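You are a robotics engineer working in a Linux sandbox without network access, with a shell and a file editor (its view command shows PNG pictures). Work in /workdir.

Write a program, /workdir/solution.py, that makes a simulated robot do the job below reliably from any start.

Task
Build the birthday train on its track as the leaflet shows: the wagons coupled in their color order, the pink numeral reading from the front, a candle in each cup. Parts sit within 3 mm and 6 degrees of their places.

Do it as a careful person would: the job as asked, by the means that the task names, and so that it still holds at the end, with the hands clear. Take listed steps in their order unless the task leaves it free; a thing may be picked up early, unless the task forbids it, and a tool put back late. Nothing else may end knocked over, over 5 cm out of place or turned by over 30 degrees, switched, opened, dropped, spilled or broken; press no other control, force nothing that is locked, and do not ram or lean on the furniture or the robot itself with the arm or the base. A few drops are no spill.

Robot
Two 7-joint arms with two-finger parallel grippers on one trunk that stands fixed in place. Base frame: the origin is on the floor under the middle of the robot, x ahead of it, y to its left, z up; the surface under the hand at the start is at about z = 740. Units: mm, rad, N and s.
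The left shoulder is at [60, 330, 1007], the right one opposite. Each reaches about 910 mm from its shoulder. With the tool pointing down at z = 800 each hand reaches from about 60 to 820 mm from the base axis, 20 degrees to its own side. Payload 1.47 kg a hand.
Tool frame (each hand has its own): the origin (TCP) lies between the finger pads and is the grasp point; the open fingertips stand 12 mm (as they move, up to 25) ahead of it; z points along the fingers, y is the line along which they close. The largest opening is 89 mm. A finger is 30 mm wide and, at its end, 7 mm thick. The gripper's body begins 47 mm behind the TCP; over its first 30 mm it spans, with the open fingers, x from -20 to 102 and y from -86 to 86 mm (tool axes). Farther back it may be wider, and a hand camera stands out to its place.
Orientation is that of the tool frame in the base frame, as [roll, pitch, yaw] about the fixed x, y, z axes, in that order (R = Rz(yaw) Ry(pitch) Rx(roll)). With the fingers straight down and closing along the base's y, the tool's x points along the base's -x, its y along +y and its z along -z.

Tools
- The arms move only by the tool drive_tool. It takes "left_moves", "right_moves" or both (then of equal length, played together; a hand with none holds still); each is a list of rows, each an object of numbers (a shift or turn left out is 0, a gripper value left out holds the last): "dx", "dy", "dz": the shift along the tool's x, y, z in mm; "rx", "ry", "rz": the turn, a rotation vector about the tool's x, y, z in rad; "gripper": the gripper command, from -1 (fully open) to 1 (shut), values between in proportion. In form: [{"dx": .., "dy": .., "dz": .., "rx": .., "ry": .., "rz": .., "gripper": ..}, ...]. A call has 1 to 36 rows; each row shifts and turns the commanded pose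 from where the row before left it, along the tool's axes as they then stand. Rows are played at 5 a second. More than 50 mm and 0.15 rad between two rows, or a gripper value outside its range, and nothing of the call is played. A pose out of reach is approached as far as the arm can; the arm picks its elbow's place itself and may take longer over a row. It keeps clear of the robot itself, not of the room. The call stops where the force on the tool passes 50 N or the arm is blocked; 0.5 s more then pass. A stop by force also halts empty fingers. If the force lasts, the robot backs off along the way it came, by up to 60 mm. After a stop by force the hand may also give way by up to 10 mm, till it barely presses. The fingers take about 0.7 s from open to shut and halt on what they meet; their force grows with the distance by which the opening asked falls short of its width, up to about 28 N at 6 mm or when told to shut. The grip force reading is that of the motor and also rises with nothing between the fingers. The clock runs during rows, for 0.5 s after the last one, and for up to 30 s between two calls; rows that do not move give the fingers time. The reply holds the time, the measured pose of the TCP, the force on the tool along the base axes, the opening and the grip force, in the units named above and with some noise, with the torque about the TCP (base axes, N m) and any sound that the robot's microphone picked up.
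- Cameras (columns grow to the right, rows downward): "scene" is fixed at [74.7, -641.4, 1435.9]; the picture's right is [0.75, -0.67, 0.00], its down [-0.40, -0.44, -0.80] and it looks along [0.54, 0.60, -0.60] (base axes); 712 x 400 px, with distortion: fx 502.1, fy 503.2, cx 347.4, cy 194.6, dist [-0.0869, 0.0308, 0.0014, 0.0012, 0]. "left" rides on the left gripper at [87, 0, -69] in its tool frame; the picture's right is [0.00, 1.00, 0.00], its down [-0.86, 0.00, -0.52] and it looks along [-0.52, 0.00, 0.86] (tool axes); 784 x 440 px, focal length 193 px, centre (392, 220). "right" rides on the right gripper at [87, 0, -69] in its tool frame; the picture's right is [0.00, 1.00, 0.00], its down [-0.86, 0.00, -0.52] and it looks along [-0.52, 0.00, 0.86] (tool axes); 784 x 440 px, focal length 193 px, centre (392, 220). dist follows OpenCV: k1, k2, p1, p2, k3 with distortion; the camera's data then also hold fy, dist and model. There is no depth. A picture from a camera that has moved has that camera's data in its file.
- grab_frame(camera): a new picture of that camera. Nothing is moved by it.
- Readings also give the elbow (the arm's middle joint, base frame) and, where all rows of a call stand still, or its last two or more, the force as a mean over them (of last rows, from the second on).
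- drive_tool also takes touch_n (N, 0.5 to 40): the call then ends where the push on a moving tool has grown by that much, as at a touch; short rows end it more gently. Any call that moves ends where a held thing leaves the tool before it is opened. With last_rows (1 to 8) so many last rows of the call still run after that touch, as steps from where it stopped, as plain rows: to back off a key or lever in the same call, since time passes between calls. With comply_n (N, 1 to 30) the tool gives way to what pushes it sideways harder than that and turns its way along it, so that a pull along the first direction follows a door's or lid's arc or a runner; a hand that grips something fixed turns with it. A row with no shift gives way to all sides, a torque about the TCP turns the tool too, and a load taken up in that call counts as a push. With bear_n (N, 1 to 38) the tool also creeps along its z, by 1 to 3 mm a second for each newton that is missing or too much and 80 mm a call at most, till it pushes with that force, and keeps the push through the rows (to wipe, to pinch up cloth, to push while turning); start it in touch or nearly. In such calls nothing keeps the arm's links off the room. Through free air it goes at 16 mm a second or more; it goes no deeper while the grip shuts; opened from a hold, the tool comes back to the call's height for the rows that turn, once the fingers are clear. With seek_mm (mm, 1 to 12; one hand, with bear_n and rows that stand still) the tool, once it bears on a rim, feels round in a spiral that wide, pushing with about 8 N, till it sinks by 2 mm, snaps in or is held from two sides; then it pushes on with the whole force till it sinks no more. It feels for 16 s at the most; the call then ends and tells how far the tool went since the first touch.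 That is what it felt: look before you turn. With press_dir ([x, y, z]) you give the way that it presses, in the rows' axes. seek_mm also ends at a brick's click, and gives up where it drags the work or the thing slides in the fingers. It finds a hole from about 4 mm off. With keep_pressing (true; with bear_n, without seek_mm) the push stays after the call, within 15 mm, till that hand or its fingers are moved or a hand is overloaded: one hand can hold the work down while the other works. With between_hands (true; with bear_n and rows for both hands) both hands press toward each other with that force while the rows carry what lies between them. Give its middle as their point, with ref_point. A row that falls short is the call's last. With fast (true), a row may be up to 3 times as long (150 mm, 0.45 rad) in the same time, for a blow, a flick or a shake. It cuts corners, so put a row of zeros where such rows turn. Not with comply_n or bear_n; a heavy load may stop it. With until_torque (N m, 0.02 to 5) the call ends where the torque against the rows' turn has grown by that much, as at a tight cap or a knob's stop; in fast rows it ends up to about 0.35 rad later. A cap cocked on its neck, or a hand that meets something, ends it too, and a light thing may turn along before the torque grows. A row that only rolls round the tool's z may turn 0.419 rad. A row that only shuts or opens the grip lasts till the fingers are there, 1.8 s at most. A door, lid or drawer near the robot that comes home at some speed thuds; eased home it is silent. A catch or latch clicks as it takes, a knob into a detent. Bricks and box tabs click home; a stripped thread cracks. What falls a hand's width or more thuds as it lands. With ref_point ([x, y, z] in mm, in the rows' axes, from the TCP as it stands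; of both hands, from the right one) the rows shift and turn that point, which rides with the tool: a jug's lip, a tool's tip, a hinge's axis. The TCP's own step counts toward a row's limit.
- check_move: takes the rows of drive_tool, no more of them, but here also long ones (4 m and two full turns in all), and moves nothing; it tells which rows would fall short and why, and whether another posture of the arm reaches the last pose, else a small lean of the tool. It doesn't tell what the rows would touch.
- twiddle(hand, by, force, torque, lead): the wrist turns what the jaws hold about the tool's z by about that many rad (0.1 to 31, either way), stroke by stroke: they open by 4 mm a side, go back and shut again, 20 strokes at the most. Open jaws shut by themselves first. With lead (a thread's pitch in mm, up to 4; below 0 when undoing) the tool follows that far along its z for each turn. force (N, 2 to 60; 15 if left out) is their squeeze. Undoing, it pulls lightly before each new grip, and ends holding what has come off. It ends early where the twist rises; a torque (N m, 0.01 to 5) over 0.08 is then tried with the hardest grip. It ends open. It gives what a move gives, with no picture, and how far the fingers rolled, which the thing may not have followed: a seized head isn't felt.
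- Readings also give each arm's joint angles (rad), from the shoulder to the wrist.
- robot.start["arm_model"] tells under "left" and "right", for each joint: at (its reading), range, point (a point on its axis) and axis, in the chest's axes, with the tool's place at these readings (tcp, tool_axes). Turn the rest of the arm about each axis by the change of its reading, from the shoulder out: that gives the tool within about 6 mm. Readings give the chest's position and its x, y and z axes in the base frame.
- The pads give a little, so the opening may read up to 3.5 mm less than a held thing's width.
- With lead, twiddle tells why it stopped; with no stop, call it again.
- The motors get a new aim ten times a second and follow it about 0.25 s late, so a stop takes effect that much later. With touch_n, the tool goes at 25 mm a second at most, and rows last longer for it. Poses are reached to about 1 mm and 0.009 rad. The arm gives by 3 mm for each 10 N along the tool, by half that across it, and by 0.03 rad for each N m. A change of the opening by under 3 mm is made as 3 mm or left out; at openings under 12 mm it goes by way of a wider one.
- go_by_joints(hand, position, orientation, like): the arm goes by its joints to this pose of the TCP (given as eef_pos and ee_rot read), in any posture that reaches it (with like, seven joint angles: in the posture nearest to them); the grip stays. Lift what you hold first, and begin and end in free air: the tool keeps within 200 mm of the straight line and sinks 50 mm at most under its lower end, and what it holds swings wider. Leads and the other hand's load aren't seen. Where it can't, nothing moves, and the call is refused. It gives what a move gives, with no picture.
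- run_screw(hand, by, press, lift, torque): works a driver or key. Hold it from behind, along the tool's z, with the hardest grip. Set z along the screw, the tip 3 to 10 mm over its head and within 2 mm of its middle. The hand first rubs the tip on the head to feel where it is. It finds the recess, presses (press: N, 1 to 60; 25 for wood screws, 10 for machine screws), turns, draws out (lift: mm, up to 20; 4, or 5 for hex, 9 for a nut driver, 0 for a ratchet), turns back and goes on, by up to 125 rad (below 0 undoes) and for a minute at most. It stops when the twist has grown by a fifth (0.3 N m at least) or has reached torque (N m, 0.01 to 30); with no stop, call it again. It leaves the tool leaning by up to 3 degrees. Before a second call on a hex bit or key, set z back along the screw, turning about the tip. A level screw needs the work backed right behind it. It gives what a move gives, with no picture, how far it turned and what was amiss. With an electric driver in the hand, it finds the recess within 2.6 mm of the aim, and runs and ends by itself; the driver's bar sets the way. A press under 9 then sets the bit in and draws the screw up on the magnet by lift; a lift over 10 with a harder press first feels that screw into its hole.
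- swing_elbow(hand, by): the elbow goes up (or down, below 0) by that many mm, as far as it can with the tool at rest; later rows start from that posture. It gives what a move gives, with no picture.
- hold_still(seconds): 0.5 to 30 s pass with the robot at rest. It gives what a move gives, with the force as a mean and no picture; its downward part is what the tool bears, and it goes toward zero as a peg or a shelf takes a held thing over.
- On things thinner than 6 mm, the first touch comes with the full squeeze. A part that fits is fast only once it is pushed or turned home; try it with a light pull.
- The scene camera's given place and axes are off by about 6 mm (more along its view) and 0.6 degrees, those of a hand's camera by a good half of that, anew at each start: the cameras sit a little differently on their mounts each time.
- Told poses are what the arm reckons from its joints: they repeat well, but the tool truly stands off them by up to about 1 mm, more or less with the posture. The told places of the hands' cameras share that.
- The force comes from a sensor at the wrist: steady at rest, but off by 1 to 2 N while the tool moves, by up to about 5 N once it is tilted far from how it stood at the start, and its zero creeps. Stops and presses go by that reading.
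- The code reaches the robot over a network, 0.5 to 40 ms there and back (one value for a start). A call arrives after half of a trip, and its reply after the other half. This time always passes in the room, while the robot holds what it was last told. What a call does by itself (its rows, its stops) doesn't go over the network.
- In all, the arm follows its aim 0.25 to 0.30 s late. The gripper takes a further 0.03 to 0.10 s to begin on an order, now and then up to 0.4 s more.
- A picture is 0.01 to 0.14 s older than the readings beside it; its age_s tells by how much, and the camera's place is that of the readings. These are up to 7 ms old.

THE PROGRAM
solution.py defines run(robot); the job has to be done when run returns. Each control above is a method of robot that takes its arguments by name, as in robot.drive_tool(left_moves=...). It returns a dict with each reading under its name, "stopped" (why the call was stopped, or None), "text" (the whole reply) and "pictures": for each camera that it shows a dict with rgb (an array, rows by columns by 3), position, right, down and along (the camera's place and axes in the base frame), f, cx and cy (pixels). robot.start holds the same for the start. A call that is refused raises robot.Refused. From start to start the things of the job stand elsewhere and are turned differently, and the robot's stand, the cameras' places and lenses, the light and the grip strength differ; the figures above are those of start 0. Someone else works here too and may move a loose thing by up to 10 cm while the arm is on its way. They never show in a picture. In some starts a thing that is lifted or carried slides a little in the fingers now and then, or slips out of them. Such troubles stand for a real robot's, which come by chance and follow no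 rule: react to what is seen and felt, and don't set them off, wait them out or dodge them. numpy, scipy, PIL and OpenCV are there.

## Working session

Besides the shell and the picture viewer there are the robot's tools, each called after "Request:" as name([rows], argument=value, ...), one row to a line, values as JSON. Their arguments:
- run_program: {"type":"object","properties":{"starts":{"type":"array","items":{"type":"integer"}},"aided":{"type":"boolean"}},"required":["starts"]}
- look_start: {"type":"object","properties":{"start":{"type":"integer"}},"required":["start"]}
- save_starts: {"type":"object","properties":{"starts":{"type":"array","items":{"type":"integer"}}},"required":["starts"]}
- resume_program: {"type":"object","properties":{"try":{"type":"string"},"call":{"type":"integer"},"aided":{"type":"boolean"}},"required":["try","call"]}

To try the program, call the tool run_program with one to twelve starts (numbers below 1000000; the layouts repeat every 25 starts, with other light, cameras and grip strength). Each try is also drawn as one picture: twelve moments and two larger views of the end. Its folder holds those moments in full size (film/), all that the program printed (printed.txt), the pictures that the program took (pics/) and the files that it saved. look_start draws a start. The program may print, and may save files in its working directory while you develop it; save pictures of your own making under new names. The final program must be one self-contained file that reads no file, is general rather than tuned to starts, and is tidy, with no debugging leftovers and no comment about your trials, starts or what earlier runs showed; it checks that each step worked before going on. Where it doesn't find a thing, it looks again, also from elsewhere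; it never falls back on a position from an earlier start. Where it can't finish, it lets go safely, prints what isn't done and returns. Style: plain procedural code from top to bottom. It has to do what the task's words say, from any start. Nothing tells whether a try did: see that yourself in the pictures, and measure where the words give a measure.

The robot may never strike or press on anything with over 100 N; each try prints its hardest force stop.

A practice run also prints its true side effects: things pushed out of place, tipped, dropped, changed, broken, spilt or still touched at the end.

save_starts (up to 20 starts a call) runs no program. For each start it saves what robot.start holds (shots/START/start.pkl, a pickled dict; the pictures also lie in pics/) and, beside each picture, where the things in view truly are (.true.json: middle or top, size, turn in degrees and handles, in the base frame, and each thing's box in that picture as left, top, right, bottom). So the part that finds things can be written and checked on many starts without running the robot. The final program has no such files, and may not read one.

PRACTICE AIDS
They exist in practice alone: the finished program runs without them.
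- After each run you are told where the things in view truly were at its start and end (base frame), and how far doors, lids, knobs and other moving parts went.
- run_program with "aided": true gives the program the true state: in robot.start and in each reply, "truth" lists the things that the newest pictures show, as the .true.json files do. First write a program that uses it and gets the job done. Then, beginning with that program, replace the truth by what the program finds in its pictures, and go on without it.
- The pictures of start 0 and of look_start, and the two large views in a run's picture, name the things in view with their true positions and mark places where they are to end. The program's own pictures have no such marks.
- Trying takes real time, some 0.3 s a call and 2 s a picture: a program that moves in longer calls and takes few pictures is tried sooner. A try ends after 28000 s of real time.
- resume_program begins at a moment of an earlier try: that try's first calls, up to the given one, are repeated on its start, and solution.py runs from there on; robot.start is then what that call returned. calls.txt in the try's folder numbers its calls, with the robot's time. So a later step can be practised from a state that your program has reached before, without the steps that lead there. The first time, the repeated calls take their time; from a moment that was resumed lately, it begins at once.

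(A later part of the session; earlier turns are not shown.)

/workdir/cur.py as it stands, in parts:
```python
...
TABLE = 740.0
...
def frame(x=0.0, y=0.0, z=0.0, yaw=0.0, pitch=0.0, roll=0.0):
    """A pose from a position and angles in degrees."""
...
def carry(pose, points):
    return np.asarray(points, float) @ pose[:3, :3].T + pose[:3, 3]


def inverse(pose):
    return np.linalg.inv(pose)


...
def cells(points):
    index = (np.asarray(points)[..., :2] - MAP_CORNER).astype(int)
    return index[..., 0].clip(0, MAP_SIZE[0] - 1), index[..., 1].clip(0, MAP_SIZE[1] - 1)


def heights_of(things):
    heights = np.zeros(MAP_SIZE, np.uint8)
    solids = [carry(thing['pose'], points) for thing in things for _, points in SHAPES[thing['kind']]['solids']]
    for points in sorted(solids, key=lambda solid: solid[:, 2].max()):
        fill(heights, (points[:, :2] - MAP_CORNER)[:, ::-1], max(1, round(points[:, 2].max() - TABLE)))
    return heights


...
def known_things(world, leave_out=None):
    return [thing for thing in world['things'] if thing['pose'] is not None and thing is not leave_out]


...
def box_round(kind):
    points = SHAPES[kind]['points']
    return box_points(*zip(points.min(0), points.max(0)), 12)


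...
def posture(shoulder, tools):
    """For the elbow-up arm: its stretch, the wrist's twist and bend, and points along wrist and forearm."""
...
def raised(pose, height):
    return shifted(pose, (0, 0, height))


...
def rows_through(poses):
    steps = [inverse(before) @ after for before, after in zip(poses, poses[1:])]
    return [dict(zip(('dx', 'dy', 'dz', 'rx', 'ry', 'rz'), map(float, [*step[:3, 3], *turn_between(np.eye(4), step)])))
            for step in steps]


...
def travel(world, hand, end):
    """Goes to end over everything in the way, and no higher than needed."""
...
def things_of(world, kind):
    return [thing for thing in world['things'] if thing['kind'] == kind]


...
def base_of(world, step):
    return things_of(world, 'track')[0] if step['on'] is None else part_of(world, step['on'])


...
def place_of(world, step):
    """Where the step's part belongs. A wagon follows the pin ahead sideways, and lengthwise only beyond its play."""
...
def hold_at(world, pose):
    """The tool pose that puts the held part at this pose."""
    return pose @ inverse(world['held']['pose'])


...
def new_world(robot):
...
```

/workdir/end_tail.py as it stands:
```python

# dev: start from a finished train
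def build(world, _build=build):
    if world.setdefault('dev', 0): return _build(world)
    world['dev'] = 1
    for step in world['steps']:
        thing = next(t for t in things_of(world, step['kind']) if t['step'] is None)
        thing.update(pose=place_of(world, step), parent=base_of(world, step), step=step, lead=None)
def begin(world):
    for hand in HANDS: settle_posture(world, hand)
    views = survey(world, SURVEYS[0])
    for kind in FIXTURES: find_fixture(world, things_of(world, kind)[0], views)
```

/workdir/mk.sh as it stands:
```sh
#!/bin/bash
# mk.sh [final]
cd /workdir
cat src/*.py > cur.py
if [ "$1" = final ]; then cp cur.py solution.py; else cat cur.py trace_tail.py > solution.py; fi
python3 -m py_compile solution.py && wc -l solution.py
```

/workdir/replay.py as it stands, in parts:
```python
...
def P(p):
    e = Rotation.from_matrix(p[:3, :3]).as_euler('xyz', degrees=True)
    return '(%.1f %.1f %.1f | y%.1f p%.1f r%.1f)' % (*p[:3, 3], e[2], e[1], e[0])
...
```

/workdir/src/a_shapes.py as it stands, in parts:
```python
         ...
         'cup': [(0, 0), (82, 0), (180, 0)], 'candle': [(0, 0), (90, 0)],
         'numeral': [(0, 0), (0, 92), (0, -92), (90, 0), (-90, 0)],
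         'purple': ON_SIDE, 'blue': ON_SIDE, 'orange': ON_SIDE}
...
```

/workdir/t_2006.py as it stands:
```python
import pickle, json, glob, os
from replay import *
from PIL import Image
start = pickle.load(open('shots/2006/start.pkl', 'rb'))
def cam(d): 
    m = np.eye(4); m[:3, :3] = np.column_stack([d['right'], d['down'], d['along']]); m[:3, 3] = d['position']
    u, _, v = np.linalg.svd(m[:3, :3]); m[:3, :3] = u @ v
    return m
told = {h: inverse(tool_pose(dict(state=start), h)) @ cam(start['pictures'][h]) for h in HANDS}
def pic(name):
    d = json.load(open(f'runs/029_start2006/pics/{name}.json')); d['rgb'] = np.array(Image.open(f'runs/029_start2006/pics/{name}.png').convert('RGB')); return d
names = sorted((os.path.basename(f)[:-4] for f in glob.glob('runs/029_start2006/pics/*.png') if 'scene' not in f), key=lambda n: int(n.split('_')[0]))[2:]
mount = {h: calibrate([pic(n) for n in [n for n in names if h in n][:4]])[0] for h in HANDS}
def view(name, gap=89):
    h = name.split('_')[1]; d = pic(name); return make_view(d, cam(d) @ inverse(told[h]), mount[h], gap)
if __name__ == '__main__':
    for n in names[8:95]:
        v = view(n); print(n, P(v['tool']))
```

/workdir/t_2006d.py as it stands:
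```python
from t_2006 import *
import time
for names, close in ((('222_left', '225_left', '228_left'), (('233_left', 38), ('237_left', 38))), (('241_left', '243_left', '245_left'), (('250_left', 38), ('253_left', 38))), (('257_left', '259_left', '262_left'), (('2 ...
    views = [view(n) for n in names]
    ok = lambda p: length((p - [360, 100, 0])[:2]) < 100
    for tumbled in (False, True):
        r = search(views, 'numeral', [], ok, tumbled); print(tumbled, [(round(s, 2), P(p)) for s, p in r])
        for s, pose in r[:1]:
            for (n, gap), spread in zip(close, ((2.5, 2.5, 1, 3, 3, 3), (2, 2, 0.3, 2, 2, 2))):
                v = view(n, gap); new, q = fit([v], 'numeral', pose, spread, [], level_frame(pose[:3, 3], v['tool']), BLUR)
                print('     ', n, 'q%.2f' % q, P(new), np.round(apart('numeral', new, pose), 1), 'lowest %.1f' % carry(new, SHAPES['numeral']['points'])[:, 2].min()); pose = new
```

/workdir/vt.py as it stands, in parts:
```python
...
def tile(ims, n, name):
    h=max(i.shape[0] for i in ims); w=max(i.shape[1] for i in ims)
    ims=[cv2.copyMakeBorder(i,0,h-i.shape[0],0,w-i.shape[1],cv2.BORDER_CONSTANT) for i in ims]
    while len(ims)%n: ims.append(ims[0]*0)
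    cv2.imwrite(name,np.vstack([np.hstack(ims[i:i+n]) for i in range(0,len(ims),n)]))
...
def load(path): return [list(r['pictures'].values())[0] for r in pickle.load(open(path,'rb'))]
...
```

View /workdir/view/t2006.png

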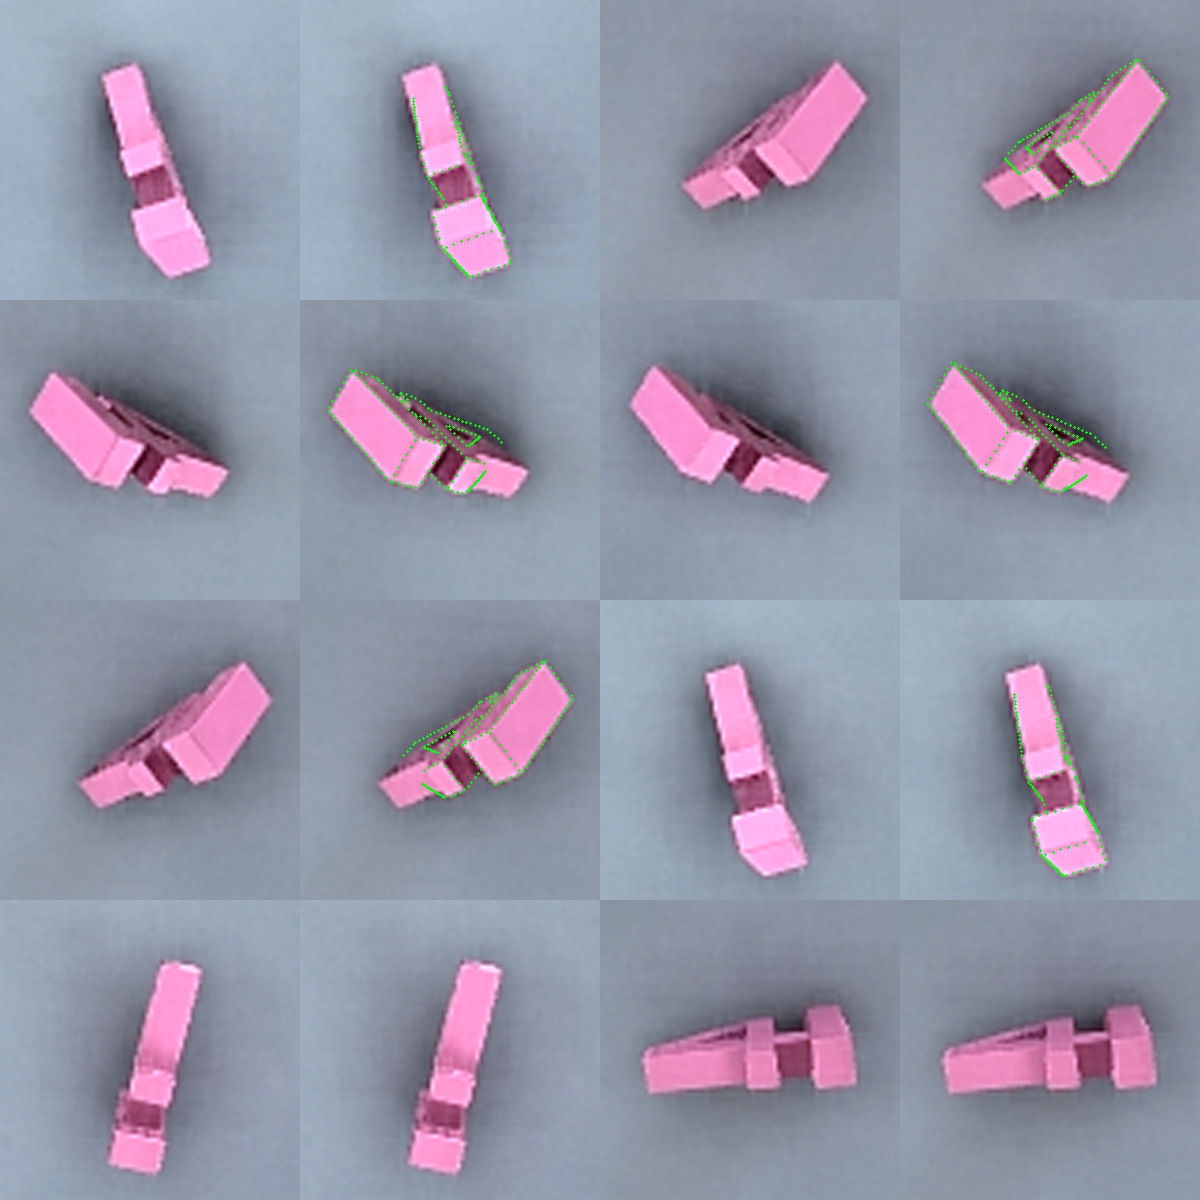

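```bash
cd /workdir && awk '$4=="grab_frame"{n++} {print $0, n}' runs/029_start2006/calls.txt | sed -n 150,182p; ls runs/029_start2006/pics/*.png | grep -v 000_ | sed 's/.*\///' | sort -n | head -49 | tail -6; ls runs/029_start2006/film | head -20
```

```text
150 247.2 s drive_tool 44
151 249.6 s drive_tool 44
152 249.6 s grab_frame 45
153 250.8 s drive_tool 45
154 255.6 s drive_tool 45
155 256.5 s drive_tool 45
156 256.5 s grab_frame 46
157 256.7 s check_move 46
158 260.6 s drive_tool 46
159 261.6 s drive_tool 46
160 261.6 s grab_frame 47
161 262.6 s drive_tool 47
162 265.6 s drive_tool 47
163 266.5 s drive_tool 47
164 268.0 s drive_tool 47
165 269.6 s drive_tool 47
166 274.9 s drive_tool 47
167 278.9 s go_by_joints 47
168 280.2 s drive_tool 47
169 284.6 s drive_tool 47
170 284.6 s grab_frame 48
171 289.8 s drive_tool 48
172 289.8 s grab_frame 49
173 295.0 s drive_tool 49
174 295.0 s grab_frame 50
175 302.5 s drive_tool 50
176 304.5 s go_by_joints 50
177 305.9 s drive_tool 50
178 310.4 s drive_tool 50
179 310.4 s grab_frame 51
180 315.6 s drive_tool 51
181 315.6 s grab_frame 52
182 320.9 s drive_tool 52
177_right.png
180_right.png
184_right.png
189_right.png
200_left.png
203_left.png
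00_0s.png
01_39s.png
02_76s.png
03_115s.png
04_150s.png
05_220s.png
06_275s.png
07_393s.png
08_494s.png
09_682s.png
10_800s.png
11_890s.png
```

```bash
cd /workdir && cat > solution.py <<'EOF'
def run(robot):
    print(robot.start['text'])
    print(robot.start['stopped'])
    r = robot.hold_still(seconds=1)
    print(r['right_force'], r['right_eef_pos'], r['right_finger_gap'])
    robot.grab_frame(camera='right'); robot.grab_frame(camera='scene')
    r = robot.drive_tool(right_moves=[dict(dz=1.5)] * 20, touch_n=5)
    print(r['text'])
    robot.grab_frame(camera='right')
EOF
```

```text
(no output)
```

Request:
resume_program(try="029_start2006", call=162, aided=true)

```text
start 2006: the program ran to its end; ended at 268 s after 5 calls; force stops 0; side effects: train four is still touched; picture: runs/032_start2006/film.png
truly, at the start (base frame, mm): train track middle [540.0, 2.0, 768.0], turned -91.0 degrees; engine boiler middle [512.0, 300.0, 767.0], turned -116.0 degrees; smoke stack middle [336.0, 222.0, 755.0], turned -44.0 degrees; engine cab middle [633.0, 21.0, 763.0], turned 43.0 degrees; purple wagon middle [655.0, 158.0, 755.0], turned -99.0 degrees; blue wagon middle [788.0, 347.0, 755.0], turned 47.0 degrees; orange wagon middle [741.0, 167.0, 755.0], turned -95.0 degrees; number four middle [376.0, -129.0, 772.0], turned 173.0 degrees; candle cup middle [662.0, -85.0, 750.0], turned -127.0 degrees; birthday candle middle [717.0, -203.0, 781.0], turned -86.0 degrees; candle cup middle [664.0, -228.0, 750.0], turned 54.0 degrees; birthday candle middle [721.0, -252.0, 781.0], turned -86.0 degrees; candle cup middle [550.0, -322.0, 750.0], turned -111.0 degrees; birthday candle middle [724.0, -302.0, 781.0], turned -86.0 degrees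; candle cup middle [561.0, -402.0, 750.0], turned -52.0 degrees; birthday candle middle [728.0, -352.0, 781.0], turned -86.0 degrees
truly, at the end (base frame, mm): train track middle [560.0, 3.0, 768.0], turned -88.0 degrees; engine boiler middle [552.0, 188.0, 801.0], turned -88.0 degrees; smoke stack middle [551.0, 201.0, 832.0], turned -118.0 degrees; engine cab middle [554.0, 135.0, 805.0], turned 2.0 degrees; purple wagon middle [558.0, 54.0, 767.0], turned -86.0 degrees; blue wagon middle [562.0, -47.0, 767.0], turned -89.0 degrees; orange wagon middle [566.0, -150.0, 767.0], turned -87.0 degrees; number four middle [360.0, 50.0, 777.0], turned -90.0 degrees; candle cup middle [662.0, -85.0, 750.0], turned -127.0 degrees; birthday candle middle [717.0, -203.0, 781.0], turned -86.0 degrees; candle cup middle [664.0, -228.0, 750.0], turned 54.0 degrees; birthday candle middle [721.0, -252.0, 781.0], turned -86.0 degrees; candle cup middle [550.0, -322.0, 750.0], turned -111.0 degrees; birthday candle middle [724.0, -302.0, 781.0], turned -86.0 degrees; candle cup middle [561.0, -402.0, 750.0], turned -52.0 degrees; birthday candle middle [728.0, -352.0, 781.0], turned -86.0 degrees
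clock: 265.6
left_eef_pos: [339.7, 459.8, 999.9]
left_ee_rot: [-3.138, 0.002, 0.435]
left_force: [-0.1, -0.1, 0.3]
left_torque: [0.0, -0.03, -0.01]
left_finger_gap: 0.0
left_grasp_force: 19.7
left_joint angles: [-0.173, -0.595, -0.211, 2.468, -0.127, 1.262, 0.124]
left_elbow: [-62.0, 319.8, 1278.0]
right_eef_pos: [359.9, 77.1, 815.0]
right_ee_rot: [-3.136, 0.002, 1.574]
right_force: [0.6, 0.5, 0.1]
right_torque: [-0.08, 0.09, -0.01]
right_finger_gap: 12.1
right_grasp_force: 26.4
right_joint angles: [-0.087, 0.693, 1.131, 2.03, -0.785, 0.948, -0.108]
right_elbow: [268.0, -300.0, 1218.1]
right joints allow a turn about the tool's z of: [3.491, -3.142]
chest position: [-0.1, -0.1, 1006.9]
chest axes: [[1.0, 0.0, 0.0], [0.0, 1.0, 0.0], [0.0, 0.0, 1.0]]
stopped in row 12 (right hand): the force on the tool changed by as much as was asked; the commanded pose now lies on the row's line, as far along as the tool got
stopped in row 12 (right hand): the force on the tool changed by as much as was asked; the commanded pose now lies on the row's line, as far along as the tool got
[0.7, 0.5, 0.0] [360.0, 77.1, 815.0] 12.1
clock: 268.4
left_eef_pos: [339.7, 459.8, 999.8]
left_ee_rot: [-3.138, 0.002, 0.435]
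left_force: [-0.2, -0.1, 0.1]
left_torque: [0.0, -0.04, 0.0]
left_finger_gap: 0.0
left_grasp_force: 19.5
left_joint angles: [-0.173, -0.595, -0.211, 2.468, -0.127, 1.262, 0.124]
left_elbow: [-62.0, 319.8, 1278.0]
right_eef_pos: [360.5, 77.5, 814.7]
right_ee_rot: [-3.136, 0.002, 1.572]
right_force: [1.1, 0.0, 0.3]
right_torque: [-0.05, 0.06, 0.01]
right_finger_gap: 12.1
right_grasp_force: 26.1
right_joint angles: [-0.086, 0.693, 1.127, 2.028, -0.785, 0.948, -0.108]
right_elbow: [268.0, -300.0, 1218.1]
right joints allow a turn about the tool's z of: [3.491, -3.142]
chest position: [-0.1, -0.1, 1006.9]
chest axes: [[1.0, 0.0, 0.0], [0.0, 1.0, 0.0], [0.0, 0.0, 1.0]]
stopped in row 4 (right hand): the force on the tool changed by as much as was asked; the commanded pose now lies on the row's line, as far along as the tool got
```

```bash
cd /workdir && ls runs/032_start2006/pics; python3 - <<'EOF'
import cv2, glob
from vt import tile
fs = sorted(glob.glob('runs/032_start2006/pics/*_right.png')) ; sc = sorted(glob.glob('runs/032_start2006/pics/*_scene.png'))
print(fs, sc)
ims = [cv2.resize(cv2.imread(f)[140:400, 262:522], None, fx=1.5, fy=1.5, interpolation=cv2.INTER_CUBIC) for f in ['runs/029_start2006/pics/180_right.png', 'runs/029_start2006/pics/184_right.png', 'runs/029_start2006/pics/189_right.png'] + fs[-2:]]
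ims.append(cv2.resize(cv2.imread(sc[-1]), None, fx=0.55, fy=0.55))
tile(ims, 3, 'view/t2006.png')
EOF
```

```text
194_right.json
194_right.png
195_scene.json
195_scene.png
197_right.json
197_right.png
['runs/032_start2006/pics/194_right.png', 'runs/032_start2006/pics/197_right.png'] ['runs/032_start2006/pics/195_scene.png']
```

View /workdir/view/t2006.png

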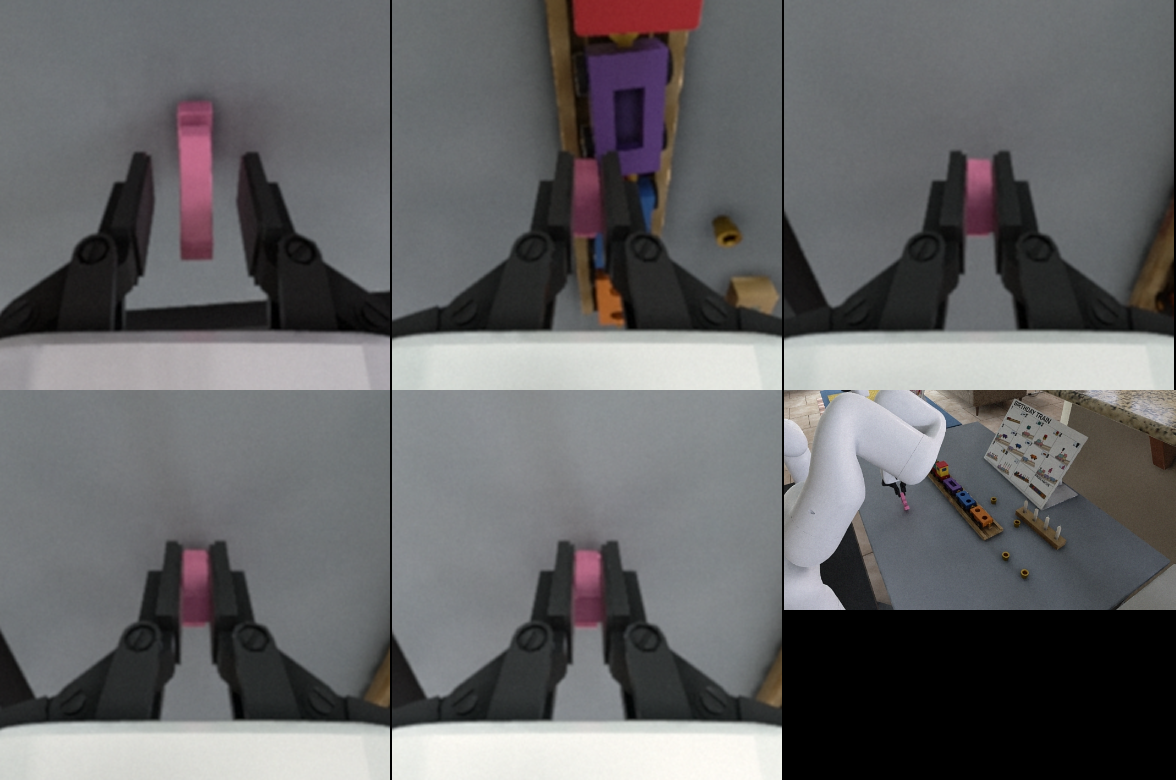

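```bash
cd /workdir && cat > solution.py <<'EOF'
import numpy as np
def run(robot):
    def show(r):
        r = robot.grab_frame(camera='right')
        t = [t for t in r['truth'] if 'four' in t['name']]
        print(r['clock'], r['right_eef_pos'], r['right_finger_gap'], r['right_force'], t and np.round(np.array(t[0]['centre']) - r['right_eef_pos'], 1))
    show(None)
    show(robot.drive_tool(right_moves=[dict(dz=-15, dy=-15), dict(dz=-15, dy=-15), dict(dz=-10, dy=-25)]))
    for k in range(4):
        show(robot.drive_tool(right_moves=[dict(dy=-15, dz=-3, rz=-0.13)] * 3))
EOF
```

```text
(no output)
```

Request:
resume_program(try="029_start2006", call=153, aided=true)

```text
start 2006: the program crashed; ended at 251 s after 1 calls; force stops 0; side effects: train four is still touched; picture: runs/033_start2006/film.png
truly, at the start (base frame, mm): train track middle [540.0, 2.0, 768.0], turned -91.0 degrees; engine boiler middle [512.0, 300.0, 767.0], turned -116.0 degrees; smoke stack middle [336.0, 222.0, 755.0], turned -44.0 degrees; engine cab middle [633.0, 21.0, 763.0], turned 43.0 degrees; purple wagon middle [655.0, 158.0, 755.0], turned -99.0 degrees; blue wagon middle [788.0, 347.0, 755.0], turned 47.0 degrees; orange wagon middle [741.0, 167.0, 755.0], turned -95.0 degrees; number four middle [376.0, -129.0, 772.0], turned 173.0 degrees; candle cup middle [662.0, -85.0, 750.0], turned -127.0 degrees; birthday candle middle [717.0, -203.0, 781.0], turned -86.0 degrees; candle cup middle [664.0, -228.0, 750.0], turned 54.0 degrees; birthday candle middle [721.0, -252.0, 781.0], turned -86.0 degrees; candle cup middle [550.0, -322.0, 750.0], turned -111.0 degrees; birthday candle middle [724.0, -302.0, 781.0], turned -86.0 degrees; candle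 cup middle [561.0, -402.0, 750.0], turned -52.0 degrees; birthday candle middle [728.0, -352.0, 781.0], turned -86.0 degrees
truly, at the end (base frame, mm): train track middle [540.0, 2.0, 768.0], turned -91.0 degrees; engine boiler middle [543.0, 187.0, 801.0], turned -91.0 degrees; smoke stack middle [543.0, 200.0, 832.0], turned -122.0 degrees; engine cab middle [542.0, 134.0, 805.0], turned -1.0 degrees; purple wagon middle [540.0, 53.0, 767.0], turned -91.0 degrees; blue wagon middle [538.0, -49.0, 767.0], turned -91.0 degrees; orange wagon middle [536.0, -152.0, 767.0], turned -90.0 degrees; number four middle [375.0, -129.0, 772.0], turned 173.0 degrees; candle cup middle [662.0, -85.0, 750.0], turned -127.0 degrees; birthday candle middle [717.0, -203.0, 781.0], turned -86.0 degrees; candle cup middle [664.0, -228.0, 750.0], turned 54.0 degrees; birthday candle middle [721.0, -252.0, 781.0], turned -86.0 degrees; candle cup middle [550.0, -322.0, 750.0], turned -111.0 degrees; birthday candle middle [724.0, -302.0, 781.0], turned -86.0 degrees; candle cup middle [561.0, -402.0, 750.0], turned -52.0 degrees; birthday candle middle [728.0, -352.0, 781.0], turned -86.0 degrees
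Traceback (most recent call last):
  File "solution.py", line 7, in run
    show(None)
    ~~~~^^^^^^
  File "solution.py", line 6, in show
    print(r['clock'], r['right_eef_pos'], r['right_finger_gap'], r['right_force'], t and np.round(np.array(t[0]['centre']) - r['right_eef_pos'], 1))
          ~^^^^^^^^^
KeyError: 'clock'
```

```bash
cd /workdir && cat > solution.py <<'EOF'
import numpy as np
def run(robot):
    def show(r):
        g = robot.grab_frame(camera='right')
        t = [t for t in g['truth'] if 'four' in t['name']]
        print(r['clock'], r['right_eef_pos'], r['right_finger_gap'], r['right_force'], t and np.round(np.array(t[0]['centre']) - r['right_eef_pos'], 1))
    show(robot.start)
    show(robot.drive_tool(right_moves=[dict(dz=-15, dy=-15), dict(dz=-15, dy=-15), dict(dz=-10, dy=-25)]))
    for k in range(4):
        show(robot.drive_tool(right_moves=[dict(dy=-15, dz=-3, rz=-0.13)] * 3))
EOF
```

```text
(no output)
```

Request:
resume_program(try="029_start2006", call=153, aided=true)

```text
start 2006: the program ran to its end; ended at 257 s after 11 calls; force stops 0; side effects: train four is still touched; picture: runs/034_start2006/film.png
truly, at the start (base frame, mm): train track middle [540.0, 2.0, 768.0], turned -91.0 degrees; engine boiler middle [512.0, 300.0, 767.0], turned -116.0 degrees; smoke stack middle [336.0, 222.0, 755.0], turned -44.0 degrees; engine cab middle [633.0, 21.0, 763.0], turned 43.0 degrees; purple wagon middle [655.0, 158.0, 755.0], turned -99.0 degrees; blue wagon middle [788.0, 347.0, 755.0], turned 47.0 degrees; orange wagon middle [741.0, 167.0, 755.0], turned -95.0 degrees; number four middle [376.0, -129.0, 772.0], turned 173.0 degrees; candle cup middle [662.0, -85.0, 750.0], turned -127.0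 degrees; birthday candle middle [717.0, -203.0, 781.0], turned -86.0 degrees; candle cup middle [664.0, -228.0, 750.0], turned 54.0 degrees; birthday candle middle [721.0, -252.0, 781.0], turned -86.0 degrees; candle cup middle [550.0, -322.0, 750.0], turned -111.0 degrees; birthday candle middle [724.0, -302.0, 781.0], turned -86.0 degrees; candle cup middle [561.0, -402.0, 750.0], turned -52.0 degrees; birthday candle middle [728.0, -352.0, 781.0], turned -86.0 degrees
truly, at the end (base frame, mm): train track middle [540.0, 2.0, 768.0], turned -91.0 degrees; engine boiler middle [543.0, 187.0, 801.0], turned -91.0 degrees; smoke stack middle [543.0, 200.0, 832.0], turned -122.0 degrees; engine cab middle [542.0, 134.0, 805.0], turned -1.0 degrees; purple wagon middle [540.0, 53.0, 767.0], turned -91.0 degrees; blue wagon middle [538.0, -49.0, 767.0], turned -91.0 degrees; orange wagon middle [536.0, -152.0, 767.0], turned -90.0 degrees; number four middle [292.0, 64.0, 848.0], turned -98.0 degrees; candle cup middle [662.0, -85.0, 750.0], turned -127.0 degrees; birthday candle middle [717.0, -203.0, 781.0], turned -86.0 degrees; candle cup middle [664.0, -228.0, 750.0], turned 54.0 degrees; birthday candle middle [721.0, -252.0, 781.0], turned -86.0 degrees; candle cup middle [550.0, -322.0, 750.0], turned -111.0 degrees; birthday candle middle [724.0, -302.0, 781.0], turned -86.0 degrees; candle cup middle [561.0, -402.0, 750.0], turned -52.0 degrees; birthday candle middle [728.0, -352.0, 781.0], turned -86.0 degrees
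250.8 [372.9, -129.4, 794.3] 12.1 [0.7, 0.0, -0.1] [  2.1   0.4 -22.3]
252.0 [380.6, -75.1, 833.9] 12.1 [0.4, 0.2, -0.3] [  2.4   0.1 -21.9]
253.2 [381.3, -30.1, 843.6] 12.1 [0.2, 0.6, 0.0] [  2.7   1.1 -22.6]
254.3 [364.5, 11.3, 852.2] 12.1 [0.2, -0.2, -0.3] [  1.5   1.7 -22.2]
255.5 [332.8, 44.0, 860.8] 12.1 [0.3, -0.1, -0.1] [  1.2   3.  -21.8]
256.8 [292.0, 61.3, 869.7] 12.1 [0.5, -0.4, 0.3] [  0.    2.7 -21.7]
```

```bash
cd /workdir && cat > t_2006f.py <<'EOF'
from t_2006 import *
class R: pass
R.start = start
world = new_world(R)
track = things_of(world, 'track')[0]; track['pose'] = frame(540, 2, 740, -91) @ frame(-165)
for step in world['steps'][:6]:
    thing = next(t for t in things_of(world, step['kind']) if t['step'] is None)
    thing.update(pose=place_of(world, step), parent=base_of(world, step), step=step, lead=None)
num = things_of(world, 'numeral')[0]
tool = frame(372.9, -129.4, 794.3, -7.6, 0, 180)
world['held'] = dict(thing=num, hand='right', width=12, pose=inverse(tool) @ frame(375, -129, 740, 173))
world['aim']['right'] = tool
world['state'] = dict(start); world['state']['right_finger_gap'] = 12.1
cur.wrist_twist = lambda w, h: posture(w['shoulder'][h], w['aim'][h][None])[1][0]
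out = []
cur.follow = lambda w, h, poses: out.extend(poses)
cur.travel(world, 'right', hold_at(world, raised(place_of(world, world['steps'][6]), 24)))
H = heights_of(known_things(world))
for p in out:
    pts = carry(p @ world['held']['pose'], box_round('numeral'))
    print(P(p), 'foot %.1f' % pts[:, 2].min(), 'clear %.1f' % (pts[:, 2] - TABLE - H[cells(pts)]).min())
pickle.dump(rows_through([*out, out[-1]]), open('rows2006.pkl', 'wb'))
EOF
OMP_NUM_THREADS=1 python3 t_2006f.py
cat > solution.py <<'EOF'
import numpy as np
def run(robot):
    r = robot.start
    print(r['text'])
    g = robot.grab_frame(camera='right')
    print([t for t in g['truth'] if 'four' in t['name'] or 'track' in t['name']])
EOF
```

```text
(372.9 -129.4 794.3 | y-7.6 p0.0 r180.0) foot 740.0 clear 0.0
(372.9 -129.4 806.3 | y-7.6 p0.0 r180.0) foot 752.0 clear 12.0
(372.9 -129.4 806.3 | y-7.6 p0.0 r180.0) foot 752.0 clear 12.0
(372.9 -129.4 806.3 | y-7.6 p0.0 r180.0) foot 752.0 clear 12.0
(384.9 -116.5 806.3 | y-0.7 p0.0 r180.0) foot 752.0 clear 12.0
(397.0 -103.6 806.7 | y6.1 p0.0 r180.0) foot 752.4 clear 12.4
(409.0 -90.8 810.9 | y13.0 p0.0 r180.0) foot 756.6 clear 16.6
(421.1 -77.9 815.0 | y19.8 p0.0 r180.0) foot 760.7 clear 20.7
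(433.1 -65.0 819.2 | y26.7 p0.0 r180.0) foot 764.9 clear 24.9
(445.2 -52.1 823.3 | y33.5 p0.0 r180.0) foot 769.0 clear 29.0
(457.2 -39.2 827.4 | y40.4 p0.0 r180.0) foot 773.1 clear 33.1
(469.2 -26.3 831.6 | y47.3 p0.0 r180.0) foot 777.3 clear 37.3
(481.3 -13.5 842.3 | y54.1 p0.0 r180.0) foot 788.0 clear 48.0
(493.3 -0.6 848.3 | y61.0 p0.0 r180.0) foot 794.0 clear 38.0
(505.4 12.3 848.3 | y67.8 p0.0 r180.0) foot 794.0 clear 12.0
(517.4 25.2 848.3 | y74.7 p0.0 r-180.0) foot 794.0 clear 12.0
(529.5 38.1 852.3 | y81.5 p0.0 r180.0) foot 798.0 clear 16.0
(541.5 50.9 852.3 | y88.4 p0.0 r180.0) foot 798.0 clear 16.0
(541.5 50.9 852.3 | y88.4 p0.0 r180.0) foot 798.0 clear 16.0
(541.5 50.9 852.3 | y88.4 p0.0 r180.0) foot 798.0 clear 16.0
```

Request:
resume_program(try="029_start2006", call=154, aided=true)

```text
start 2006: the program ran to its end; ended at 256 s after 1 calls; force stops 0; side effects: train four is still touched; picture: runs/035_start2006/film.png
truly, at the start (base frame, mm): train track middle [540.0, 2.0, 768.0], turned -91.0 degrees; engine boiler middle [512.0, 300.0, 767.0], turned -116.0 degrees; smoke stack middle [336.0, 222.0, 755.0], turned -44.0 degrees; engine cab middle [633.0, 21.0, 763.0], turned 43.0 degrees; purple wagon middle [655.0, 158.0, 755.0], turned -99.0 degrees; blue wagon middle [788.0, 347.0, 755.0], turned 47.0 degrees; orange wagon middle [741.0, 167.0, 755.0], turned -95.0 degrees; number four middle [376.0, -129.0, 772.0], turned 173.0 degrees; candle cup middle [662.0, -85.0, 750.0], turned -127.0 degrees; birthday candle middle [717.0, -203.0, 781.0], turned -86.0 degrees; candle cup middle [664.0, -228.0, 750.0], turned 54.0 degrees; birthday candle middle [721.0, -252.0, 781.0], turned -86.0 degrees; candle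 cup middle [550.0, -322.0, 750.0], turned -111.0 degrees; birthday candle middle [724.0, -302.0, 781.0], turned -86.0 degrees; candle cup middle [561.0, -402.0, 750.0], turned -52.0 degrees; birthday candle middle [728.0, -352.0, 781.0], turned -86.0 degrees
truly, at the end (base frame, mm): train track middle [540.0, 2.0, 768.0], turned -91.0 degrees; engine boiler middle [543.0, 187.0, 801.0], turned -91.0 degrees; smoke stack middle [543.0, 200.0, 832.0], turned -122.0 degrees; engine cab middle [542.0, 134.0, 805.0], turned -1.0 degrees; purple wagon middle [540.0, 53.0, 767.0], turned -91.0 degrees; blue wagon middle [538.0, -49.0, 767.0], turned -91.0 degrees; orange wagon middle [536.0, -152.0, 767.0], turned -90.0 degrees; number four middle [541.0, 52.0, 828.0], turned -91.0 degrees; candle cup middle [662.0, -85.0, 750.0], turned -127.0 degrees; birthday candle middle [717.0, -203.0, 781.0], turned -86.0 degrees; candle cup middle [664.0, -228.0, 750.0], turned 54.0 degrees; birthday candle middle [721.0, -252.0, 781.0], turned -86.0 degrees; candle cup middle [550.0, -322.0, 750.0], turned -111.0 degrees; birthday candle middle [724.0, -302.0, 781.0], turned -86.0 degrees; candle cup middle [561.0, -402.0, 750.0], turned -52.0 degrees; birthday candle middle [728.0, -352.0, 781.0], turned -86.0 degrees
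clock: 255.6
left_eef_pos: [339.7, 459.8, 999.9]
left_ee_rot: [-3.138, 0.002, 0.435]
left_force: [0.0, 0.0, 0.2]
left_mean force: [-0.09, -0.09, 0.19]
left_torque: [-0.02, -0.01, -0.01]
left_finger_gap: 0.0
left_grasp_force: 19.4
left_joint angles: [-0.173, -0.595, -0.211, 2.468, -0.127, 1.262, 0.124]
left_elbow: [-61.9, 319.8, 1278.0]
right_eef_pos: [541.0, 48.7, 850.2]
right_ee_rot: [-3.14, 0.005, 1.553]
right_force: [0.4, 0.0, -0.2]
right_mean force: [0.49, 0.0, -0.06]
right_torque: [-0.02, 0.08, -0.02]
right_finger_gap: 12.1
right_grasp_force: 25.6
right_joint angles: [-0.037, 0.876, 1.004, 1.506, -0.773, 1.197, -0.456]
right_elbow: [305.0, -295.2, 1173.1]
right joints allow a turn about the tool's z of: [3.84, -2.793]
chest position: [-0.1, -0.1, 1006.9]
chest axes: [[1.0, 0.0, 0.0], [0.0, 1.0, 0.0], [0.0, 0.0, 1.0]]
[{'name': 'train track', 'centre': [540.0, 2.0, 768.0], 'size': [460.0, 80.0, 56.0], 'yaw': -91.0, 'tilt': 0, 'foot_top_z': [740.0, 796.0]}, {'name': 'number four', 'centre': [541.0, 52.0, 828.0], 'size': [40.0, 16.0, 64.0], 'yaw': -91.0, 'tilt': 0, 'foot_top_z': [796.0, 860.0]}]
```

Request:
resume_program(try="029_start2006", call=155, aided=true)

```text
start 2006: the program ran to its end; ended at 257 s after 1 calls; force stops 0; side effects: train four is still touched; picture: runs/036_start2006/film.png
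truly, at the start (base frame, mm): train track middle [540.0, 2.0, 768.0], turned -91.0 degrees; engine boiler middle [512.0, 300.0, 767.0], turned -116.0 degrees; smoke stack middle [336.0, 222.0, 755.0], turned -44.0 degrees; engine cab middle [633.0, 21.0, 763.0], turned 43.0 degrees; purple wagon middle [655.0, 158.0, 755.0], turned -99.0 degrees; blue wagon middle [788.0, 347.0, 755.0], turned 47.0 degrees; orange wagon middle [741.0, 167.0, 755.0], turned -95.0 degrees; number four middle [376.0, -129.0, 772.0], turned 173.0 degrees; candle cup middle [662.0, -85.0, 750.0], turned -127.0 degrees; birthday candle middle [717.0, -203.0, 781.0], turned -86.0 degrees; candle cup middle [664.0, -228.0, 750.0], turned 54.0 degrees; birthday candle middle [721.0, -252.0, 781.0], turned -86.0 degrees; candle cup middle [550.0, -322.0, 750.0], turned -111.0 degrees; birthday candle middle [724.0, -302.0, 781.0], turned -86.0 degrees; candle cup middle [561.0, -402.0, 750.0], turned -52.0 degrees; birthday candle middle [728.0, -352.0, 781.0], turned -86.0 degrees
truly, at the end (base frame, mm): train track middle [540.0, 2.0, 768.0], turned -91.0 degrees; engine boiler middle [543.0, 187.0, 801.0], turned -91.0 degrees; smoke stack middle [543.0, 200.0, 832.0], turned -122.0 degrees; engine cab middle [542.0, 134.0, 805.0], turned -1.0 degrees; purple wagon middle [540.0, 53.0, 767.0], turned -91.0 degrees; blue wagon middle [538.0, -49.0, 767.0], turned -91.0 degrees; orange wagon middle [536.0, -152.0, 767.0], turned -90.0 degrees; number four middle [541.0, 52.0, 828.0], turned -91.0 degrees; candle cup middle [662.0, -85.0, 750.0], turned -127.0 degrees; birthday candle middle [717.0, -203.0, 781.0], turned -86.0 degrees; candle cup middle [664.0, -228.0, 750.0],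 turned 54.0 degrees; birthday candle middle [721.0, -252.0, 781.0], turned -86.0 degrees; candle cup middle [550.0, -322.0, 750.0], turned -111.0 degrees; birthday candle middle [724.0, -302.0, 781.0], turned -86.0 degrees; candle cup middle [561.0, -402.0, 750.0], turned -52.0 degrees; birthday candle middle [728.0, -352.0, 781.0], turned -86.0 degrees
clock: 256.5
left_eef_pos: [339.7, 459.7, 999.8]
left_ee_rot: [-3.138, 0.002, 0.435]
left_force: [-0.1, -0.2, 0.1]
left_mean force: [-0.07, -0.08, 0.17]
left_torque: [0.02, -0.03, -0.01]
left_finger_gap: 0.0
left_grasp_force: 19.4
left_joint angles: [-0.173, -0.595, -0.211, 2.468, -0.127, 1.262, 0.124]
left_elbow: [-61.9, 319.8, 1278.0]
right_eef_pos: [541.0, 48.7, 850.2]
right_ee_rot: [-3.14, 0.005, 1.553]
right_force: [0.5, 0.1, -0.1]
right_mean force: [0.49, -0.01, -0.09]
right_torque: [-0.02, 0.08, -0.02]
right_finger_gap: 12.1
right_grasp_force: 25.6
right_joint angles: [-0.037, 0.876, 1.005, 1.506, -0.773, 1.197, -0.456]
right_elbow: [305.0, -295.2, 1173.1]
right joints allow a turn about the tool's z of: [3.84, -2.793]
chest position: [-0.1, -0.1, 1006.9]
chest axes: [[1.0, 0.0, 0.0], [0.0, 1.0, 0.0], [0.0, 0.0, 1.0]]
[{'name': 'train track', 'centre': [540.0, 2.0, 768.0], 'size': [460.0, 80.0, 56.0], 'yaw': -91.0, 'tilt': 0, 'foot_top_z': [740.0, 796.0]}, {'name': 'number four', 'centre': [541.0, 52.0, 828.0], 'size': [40.0, 16.0, 64.0], 'yaw': -91.0, 'tilt': 0, 'foot_top_z': [796.0, 860.0]}]
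```

```bash
cd /workdir && ls runs/036_start2006/pics; python3 - <<'EOF'
import cv2, glob
from vt import tile
fs = sorted(glob.glob('runs/036_start2006/pics/*_right.png'))
ims = [cv2.resize(cv2.imread(f)[60:400, 222:562], None, fx=1.3, fy=1.3, interpolation=cv2.INTER_CUBIC) for f in ['runs/029_start2006/pics/184_right.png'] + fs[-1:]]
tile(ims, 2, 'view/t2006.png')
EOF
cat runs/029_start2006/pics/184_right.json; echo; cat runs/036_start2006/pics/*_right.json
```

```text
186_right.json
186_right.png
{"position": [540.7, 136.0, 918.7], "right": [0.9998, -0.0169, -0.0119], "down": [-0.008, -0.8509, 0.5253], "along": [-0.019, -0.5251, -0.8509], "f": 192.9, "cx": 392.0, "cy": 220.0, "age_s": 0.031}
{"position": [542.6, 134.2, 919.1], "right": [0.9998, -0.0184, -0.0033], "down": [-0.014, -0.8529, 0.5219], "along": [-0.0123, -0.5218, -0.853], "f": 192.9, "cx": 392.0, "cy": 220.0, "age_s": 0.021}
```

View /workdir/view/t2006.png

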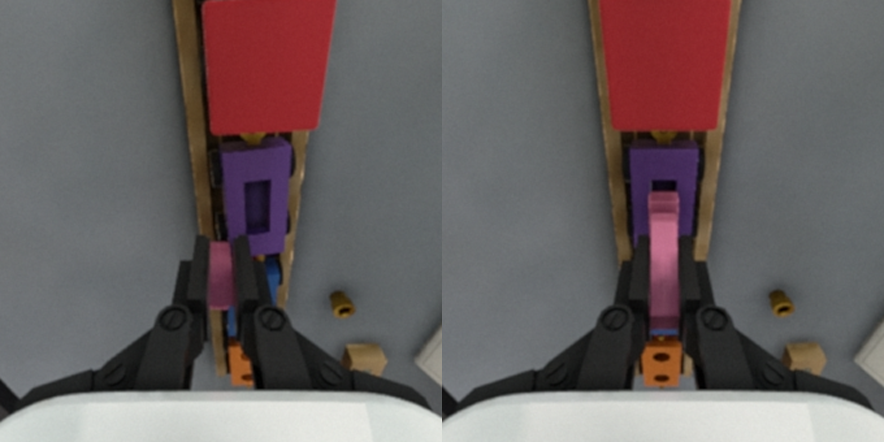

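```bash
cd /workdir && cat > gripstat.py <<'EOF'
import sys, glob, pickle, collections, numpy as np
S = collections.defaultdict(list)
for run in sum((sorted(glob.glob(f'/workdir/runs/{n}_start*')) for n in sys.argv[1].split(',')), []):
    try: F = pickle.load(open(run + '/fits.pkl', 'rb'))
    except OSError: continue
    for i, f in enumerate(F):
        if 'guess' in f and tuple(f['spread'][:3]) == (0.3, 0.3, 0.3):
            three = F[i:i + 3]; q = np.array([t['result'][1] for t in three]); b = (q - [0, .08, .35]).argmax()
            d = (three[b]['result'][0] - f['guess'])[:3, 3]
            S[f['kind']].append((round(q[b], 2), round(float(np.linalg.norm(d)), 1), int(b), run[-12:], f['views'][0]))
for k, a in S.items():
    print(k, len(a), 'lowest q', sorted(a)[:4]); print('     largest', sorted(a, key=lambda x: -x[1])[:5])
EOF
python3 gripstat.py 019,022,025,026,028,031 | sed 's/np.float64//g'
```

```text
boiler 125 lowest q [((0.2), 0.1, 0, '/022_start56', 10), ((0.26), 13.5, 1, '28_start1021', 10), ((0.31), 0.5, 0, '/019_start22', 10), ((0.59), 0.2, 0, '/022_start55', 15)]
     largest [((0.26), 13.5, 1, '28_start1021', 10), ((0.84), 1.9, 0, '/022_start55', 10), ((0.74), 1.7, 0, '028_start110', 10), ((0.74), 1.6, 1, '/019_start22', 16), ((0.8), 1.3, 1, '/022_start71', 10)]
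cab 116 lowest q [((0.64), 0.2, 0, '/019_start37', 19), ((0.67), 0.2, 0, '/025_start87', 24), ((0.67), 1.6, 1, '/025_start87', 23), ((0.68), 0.2, 0, '/022_start54', 17)]
     largest [((0.89), 3.7, 1, '028_start107', 26), ((0.96), 3.2, 1, '/022_start57', 15), ((0.94), 2.8, 1, '/025_start76', 18), ((0.92), 2.4, 1, '28_start1017', 16), ((0.89), 2.2, 1, '/022_start68', 15)]
stack 120 lowest q [((0.78), 0.4, 0, '/026_start87', 26), ((0.79), 0.3, 0, '/026_start87', 27), ((0.82), 0.3, 0, '/026_start87', 28), ((0.83), 0.1, 0, '/022_start57', 21)]
     largest [((0.87), 0.9, 1, '/026_start87', 29), ((0.89), 0.6, 0, '/025_start80', 24), ((0.92), 0.5, 0, '026_start110', 20), ((0.92), 0.4, 0, '/022_start59', 20), ((0.91), 0.4, 0, '/022_start68', 20)]
purple 115 lowest q [((0.19), 0.1, 0, '026_start116', 25), ((0.74), 0.1, 0, '/019_start10', 26), ((0.78), 0.5, 0, '/022_start59', 25), ((0.8), 0.1, 0, '/025_start87', 33)]
     largest [((0.92), 5.8, 1, '/019_start19', 25), ((0.85), 4.9, 1, '/019_start10', 25), ((0.89), 0.8, 0, '026_start107', 26), ((0.94), 0.7, 0, '026_start122', 25), ((0.85), 0.6, 0, '/019_start33', 25)]
blue 114 lowest q [((0.67), 0.7, 0, '/022_start59', 30), ((0.73), 0.4, 0, '/022_start59', 31), ((0.76), 0.2, 0, '/025_start87', 38), ((0.77), 0.0, 0, '/025_start87', 39)]
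     largest [((0.96), 5.6, 1, '/025_start77', 30), ((0.9), 2.5, 1, '/025_start56', 30), ((0.91), 1.1, 0, '28_start1021', 36), ((0.79), 0.9, 0, '/019_start33', 30), ((0.67), 0.7, 0, '/022_start59', 30)]
orange 114 lowest q [((0.7), 0.1, 0, '/022_start66', 40), ((0.71), 0.1, 0, '/022_start68', 36), ((0.72), 0.1, 0, '/026_start87', 53), ((0.72), 0.2, 0, '/022_start68', 35)]
     largest [((0.99), 6.6, 1, '28_start1021', 41), ((0.93), 6.1, 1, '028_start110', 40), ((0.92), 5.3, 1, '/025_start76', 38), ((0.93), 3.5, 1, '/022_start55', 44), ((0.9), 0.7, 0, '026_start110', 39)]
numeral 127 lowest q [((0.73), 0.5, 0, '/022_start55', 49), ((0.78), 0.2, 0, '/022_start55', 50), ((0.79), 0.1, 0, '/025_start87', 49), ((0.79), 0.3, 0, '026_start113', 41)]
     largest [((0.95), 0.8, 0, '/025_start75', 40), ((0.73), 0.5, 0, '/022_start55', 49), ((0.89), 0.5, 0, '/022_start56', 50), ((0.94), 0.5, 0, '/022_start58', 40), ((0.81), 0.5, 0, '/022_start63', 44)]
cup 463 lowest q [((0.38), 0.3, 0, '28_start1017', 60), ((0.4), 0.2, 0, '026_start113', 56), ((0.46), 0.1, 0, '/025_start56', 56), ((0.5), 0.0, 0, '/022_start66', 51)]
     largest [((0.68), 2.0, 1, '026_start106', 59), ((0.82), 1.0, 0, '/025_start92', 70), ((0.87), 0.7, 0, '026_start109', 54), ((0.75), 0.6, 0, '/019_start37', 48), ((0.69), 0.6, 0, '/025_start77', 55)]
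candle 462 lowest q [((0.74), 0.1, 0, '/022_start56', 94), ((0.78), 0.1, 0, '/022_start66', 71), ((0.79), 0.1, 0, '/022_start66', 81), ((0.8), 0.0, 0, '28_start1008', 67)]
     largest [((1.0), 2.9, 1, '/022_start56', 98), ((0.93), 1.7, 1, '/019_start25', 91), ((1.0), 1.7, 1, '/022_start58', 83), ((0.9), 1.3, 1, '/022_start66', 70), ((0.89), 1.3, 1, '/022_start68', 75)]
```

```bash
cd /workdir && sed -i "s/'numeral': \[(0, 0), (0, 92), (0, -92), (90, 0), (-90, 0)\],/'numeral': [(0, 0), (0, 92), (0, -92), (90, 0), (-90, 0), (103, 0), (-126, 0)],/" src/a_shapes.py && grep -n "'numeral': \[(0" src/a_shapes.py && OMP_NUM_THREADS=1 python3 t_2006d.py | grep -A2 False
cat > unload_tail.py <<'EOF'

# dev: treat one part as unseated until it has been lifted once (tests the mending order)
_is_at, _pick = is_at, pick_up
_STUBBORN = {'blue'}
def is_at(kind, pose, place):
    return kind not in _STUBBORN and _is_at(kind, pose, place)
def pick_up(world, thing, plan):
    print('lift', thing['kind'], plan['leg'], '%.0f s' % _W['clock'])
    _pick(world, thing, plan); _STUBBORN.discard(thing['kind'])
EOF
./mk.sh && cat end_tail.py unload_tail.py >> solution.py; grep -n "#3[0-9][0-9] " runs/031_start2003/trace.txt | sed -n 14,26p | cut -c1-120; sed -n 940,946p runs/031_start2003/trace.txt | cut -c1-150
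```

```text
204:         'numeral': [(0, 0), (0, 92), (0, -92), (90, 0), (-90, 0), (103, 0), (-126, 0)],
False [(np.float64(0.87), '(358.8 73.9 777.2 | y89.0 p-54.8 r-179.5)')]
      233_left q0.98 (358.9 74.1 775.9 | y89.2 p-53.6 r-179.8) [1.9 1.3] lowest 740.4
      237_left q0.96 (358.7 74.3 775.7 | y89.1 p-53.7 r-179.8) [0.2 0.2] lowest 740.3
--
False [(np.float64(0.9), '(359.0 74.0 777.0 | y89.2 p-55.1 r-179.7)')]
      250_left q0.92 (359.2 74.0 776.5 | y89.0 p-54.3 r-179.5) [1.  0.9] lowest 741.5
      253_left q0.92 (359.1 73.8 776.4 | y89.2 p-54.5 r-179.8) [0.1 0.3] lowest 741.5
--
False [(np.float64(0.89), '(358.8 74.0 777.1 | y88.9 p-54.8 r-179.6)')]
      266_left q0.99 (359.0 73.9 775.8 | y89.6 p-53.3 r179.7) [2.  1.5] lowest 740.0
      269_left q0.97 (358.5 74.2 775.6 | y88.4 p-53.7 r-179.4) [0.7 0.8] lowest 740.1
1895 solution.py
881:  498.1    #313 right 5 rows  -> [ 534.8 -128.7  888.9] gap 20.7 F [-0.3  0.2 -0.1] 
882:  498.1    #314 grab_frame {'camera': 'right'}
891:  498.1    #315 check: every row is in reach
893:  502.7    #316 right 18 rows  -> [ 723.7 -276.9  855.7] gap 20.7 F [ 0.   0.2 -0.3] 
894:  503.7    #317 right 1 rows 0.14414414414414412 -> [ 723.7 -276.8  855.8] gap 37.6 F [ 0.1  0.4 -0.2] 
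895:  503.7    #318 grab_frame {'camera': 'right'}
899:  504.7    #319 right 2 rows  -> [ 723.1 -276.   843.9] gap 37.6 F [ 0.1  0.2 -0.1] 
900:  507.1    #320 right 9 rows {'touch_n': 5} -> [ 722.8 -276.3  810. ] gap 37.6 F [ 0.   0.1 -0.1] 
902:  507.1    #321 grab_frame {'camera': 'right'}
908:  508.4    #322 right 1 rows 1.0 -> [ 722.8 -276.4  810.3] gap 12.0 F [-0.1  0.2  0.1] 
910:  512.5    #323 right 18 rows  -> [ 534.9 -173.4  874.2] gap 12.0 F [ 0.   0.4 -0.2] 
911:  512.5    #324 grab_frame {'camera': 'right'}
919:  513.6    #325 right 2 rows  -> [ 534.2 -173.4  863.8] gap 12.0 F [-0.1  0.4  0. ] 
  520.5     fit289 orange v[93] q0.93 (535.1 -151.4 750.6 | y-89.9 p0.1 r-0.2) moved(0.0 0.2 0.1) 0.2deg TRUE err(-0.8 0.7 -1.5) yaw -90.0
  520.5     fit290 cup v[93] q0.98 (534.9 -172.9 772.5 | y-90.0 p0.5 r-0.0) moved(-0.1 -0.2 -0.0) 0.0deg TRUE err(-1.0 1.0 -1.5) yaw -67.0
  520.5     fit291 candle v[93] q1.00 (535.1 -173.0 777.5 | y-90.0 p0.1 r-0.1) moved(0.1 -0.1 -0.0) 0.2deg TRUE err(-0.8 0.9 -1.0) yaw -180.0
  520.5   sits_right True [0.3 0.2] [0.1s]
  520.5 look_around 
  524.8    #332 right 18 rows  -> [ 340.  -460.1  999.9] gap 20.7 F [ 0.2  0.2 -0.4] 
  526.1    #333 joints right [-0.17 -0.6  -0.22  2.47 -0.13  1.26  0.13] 
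```

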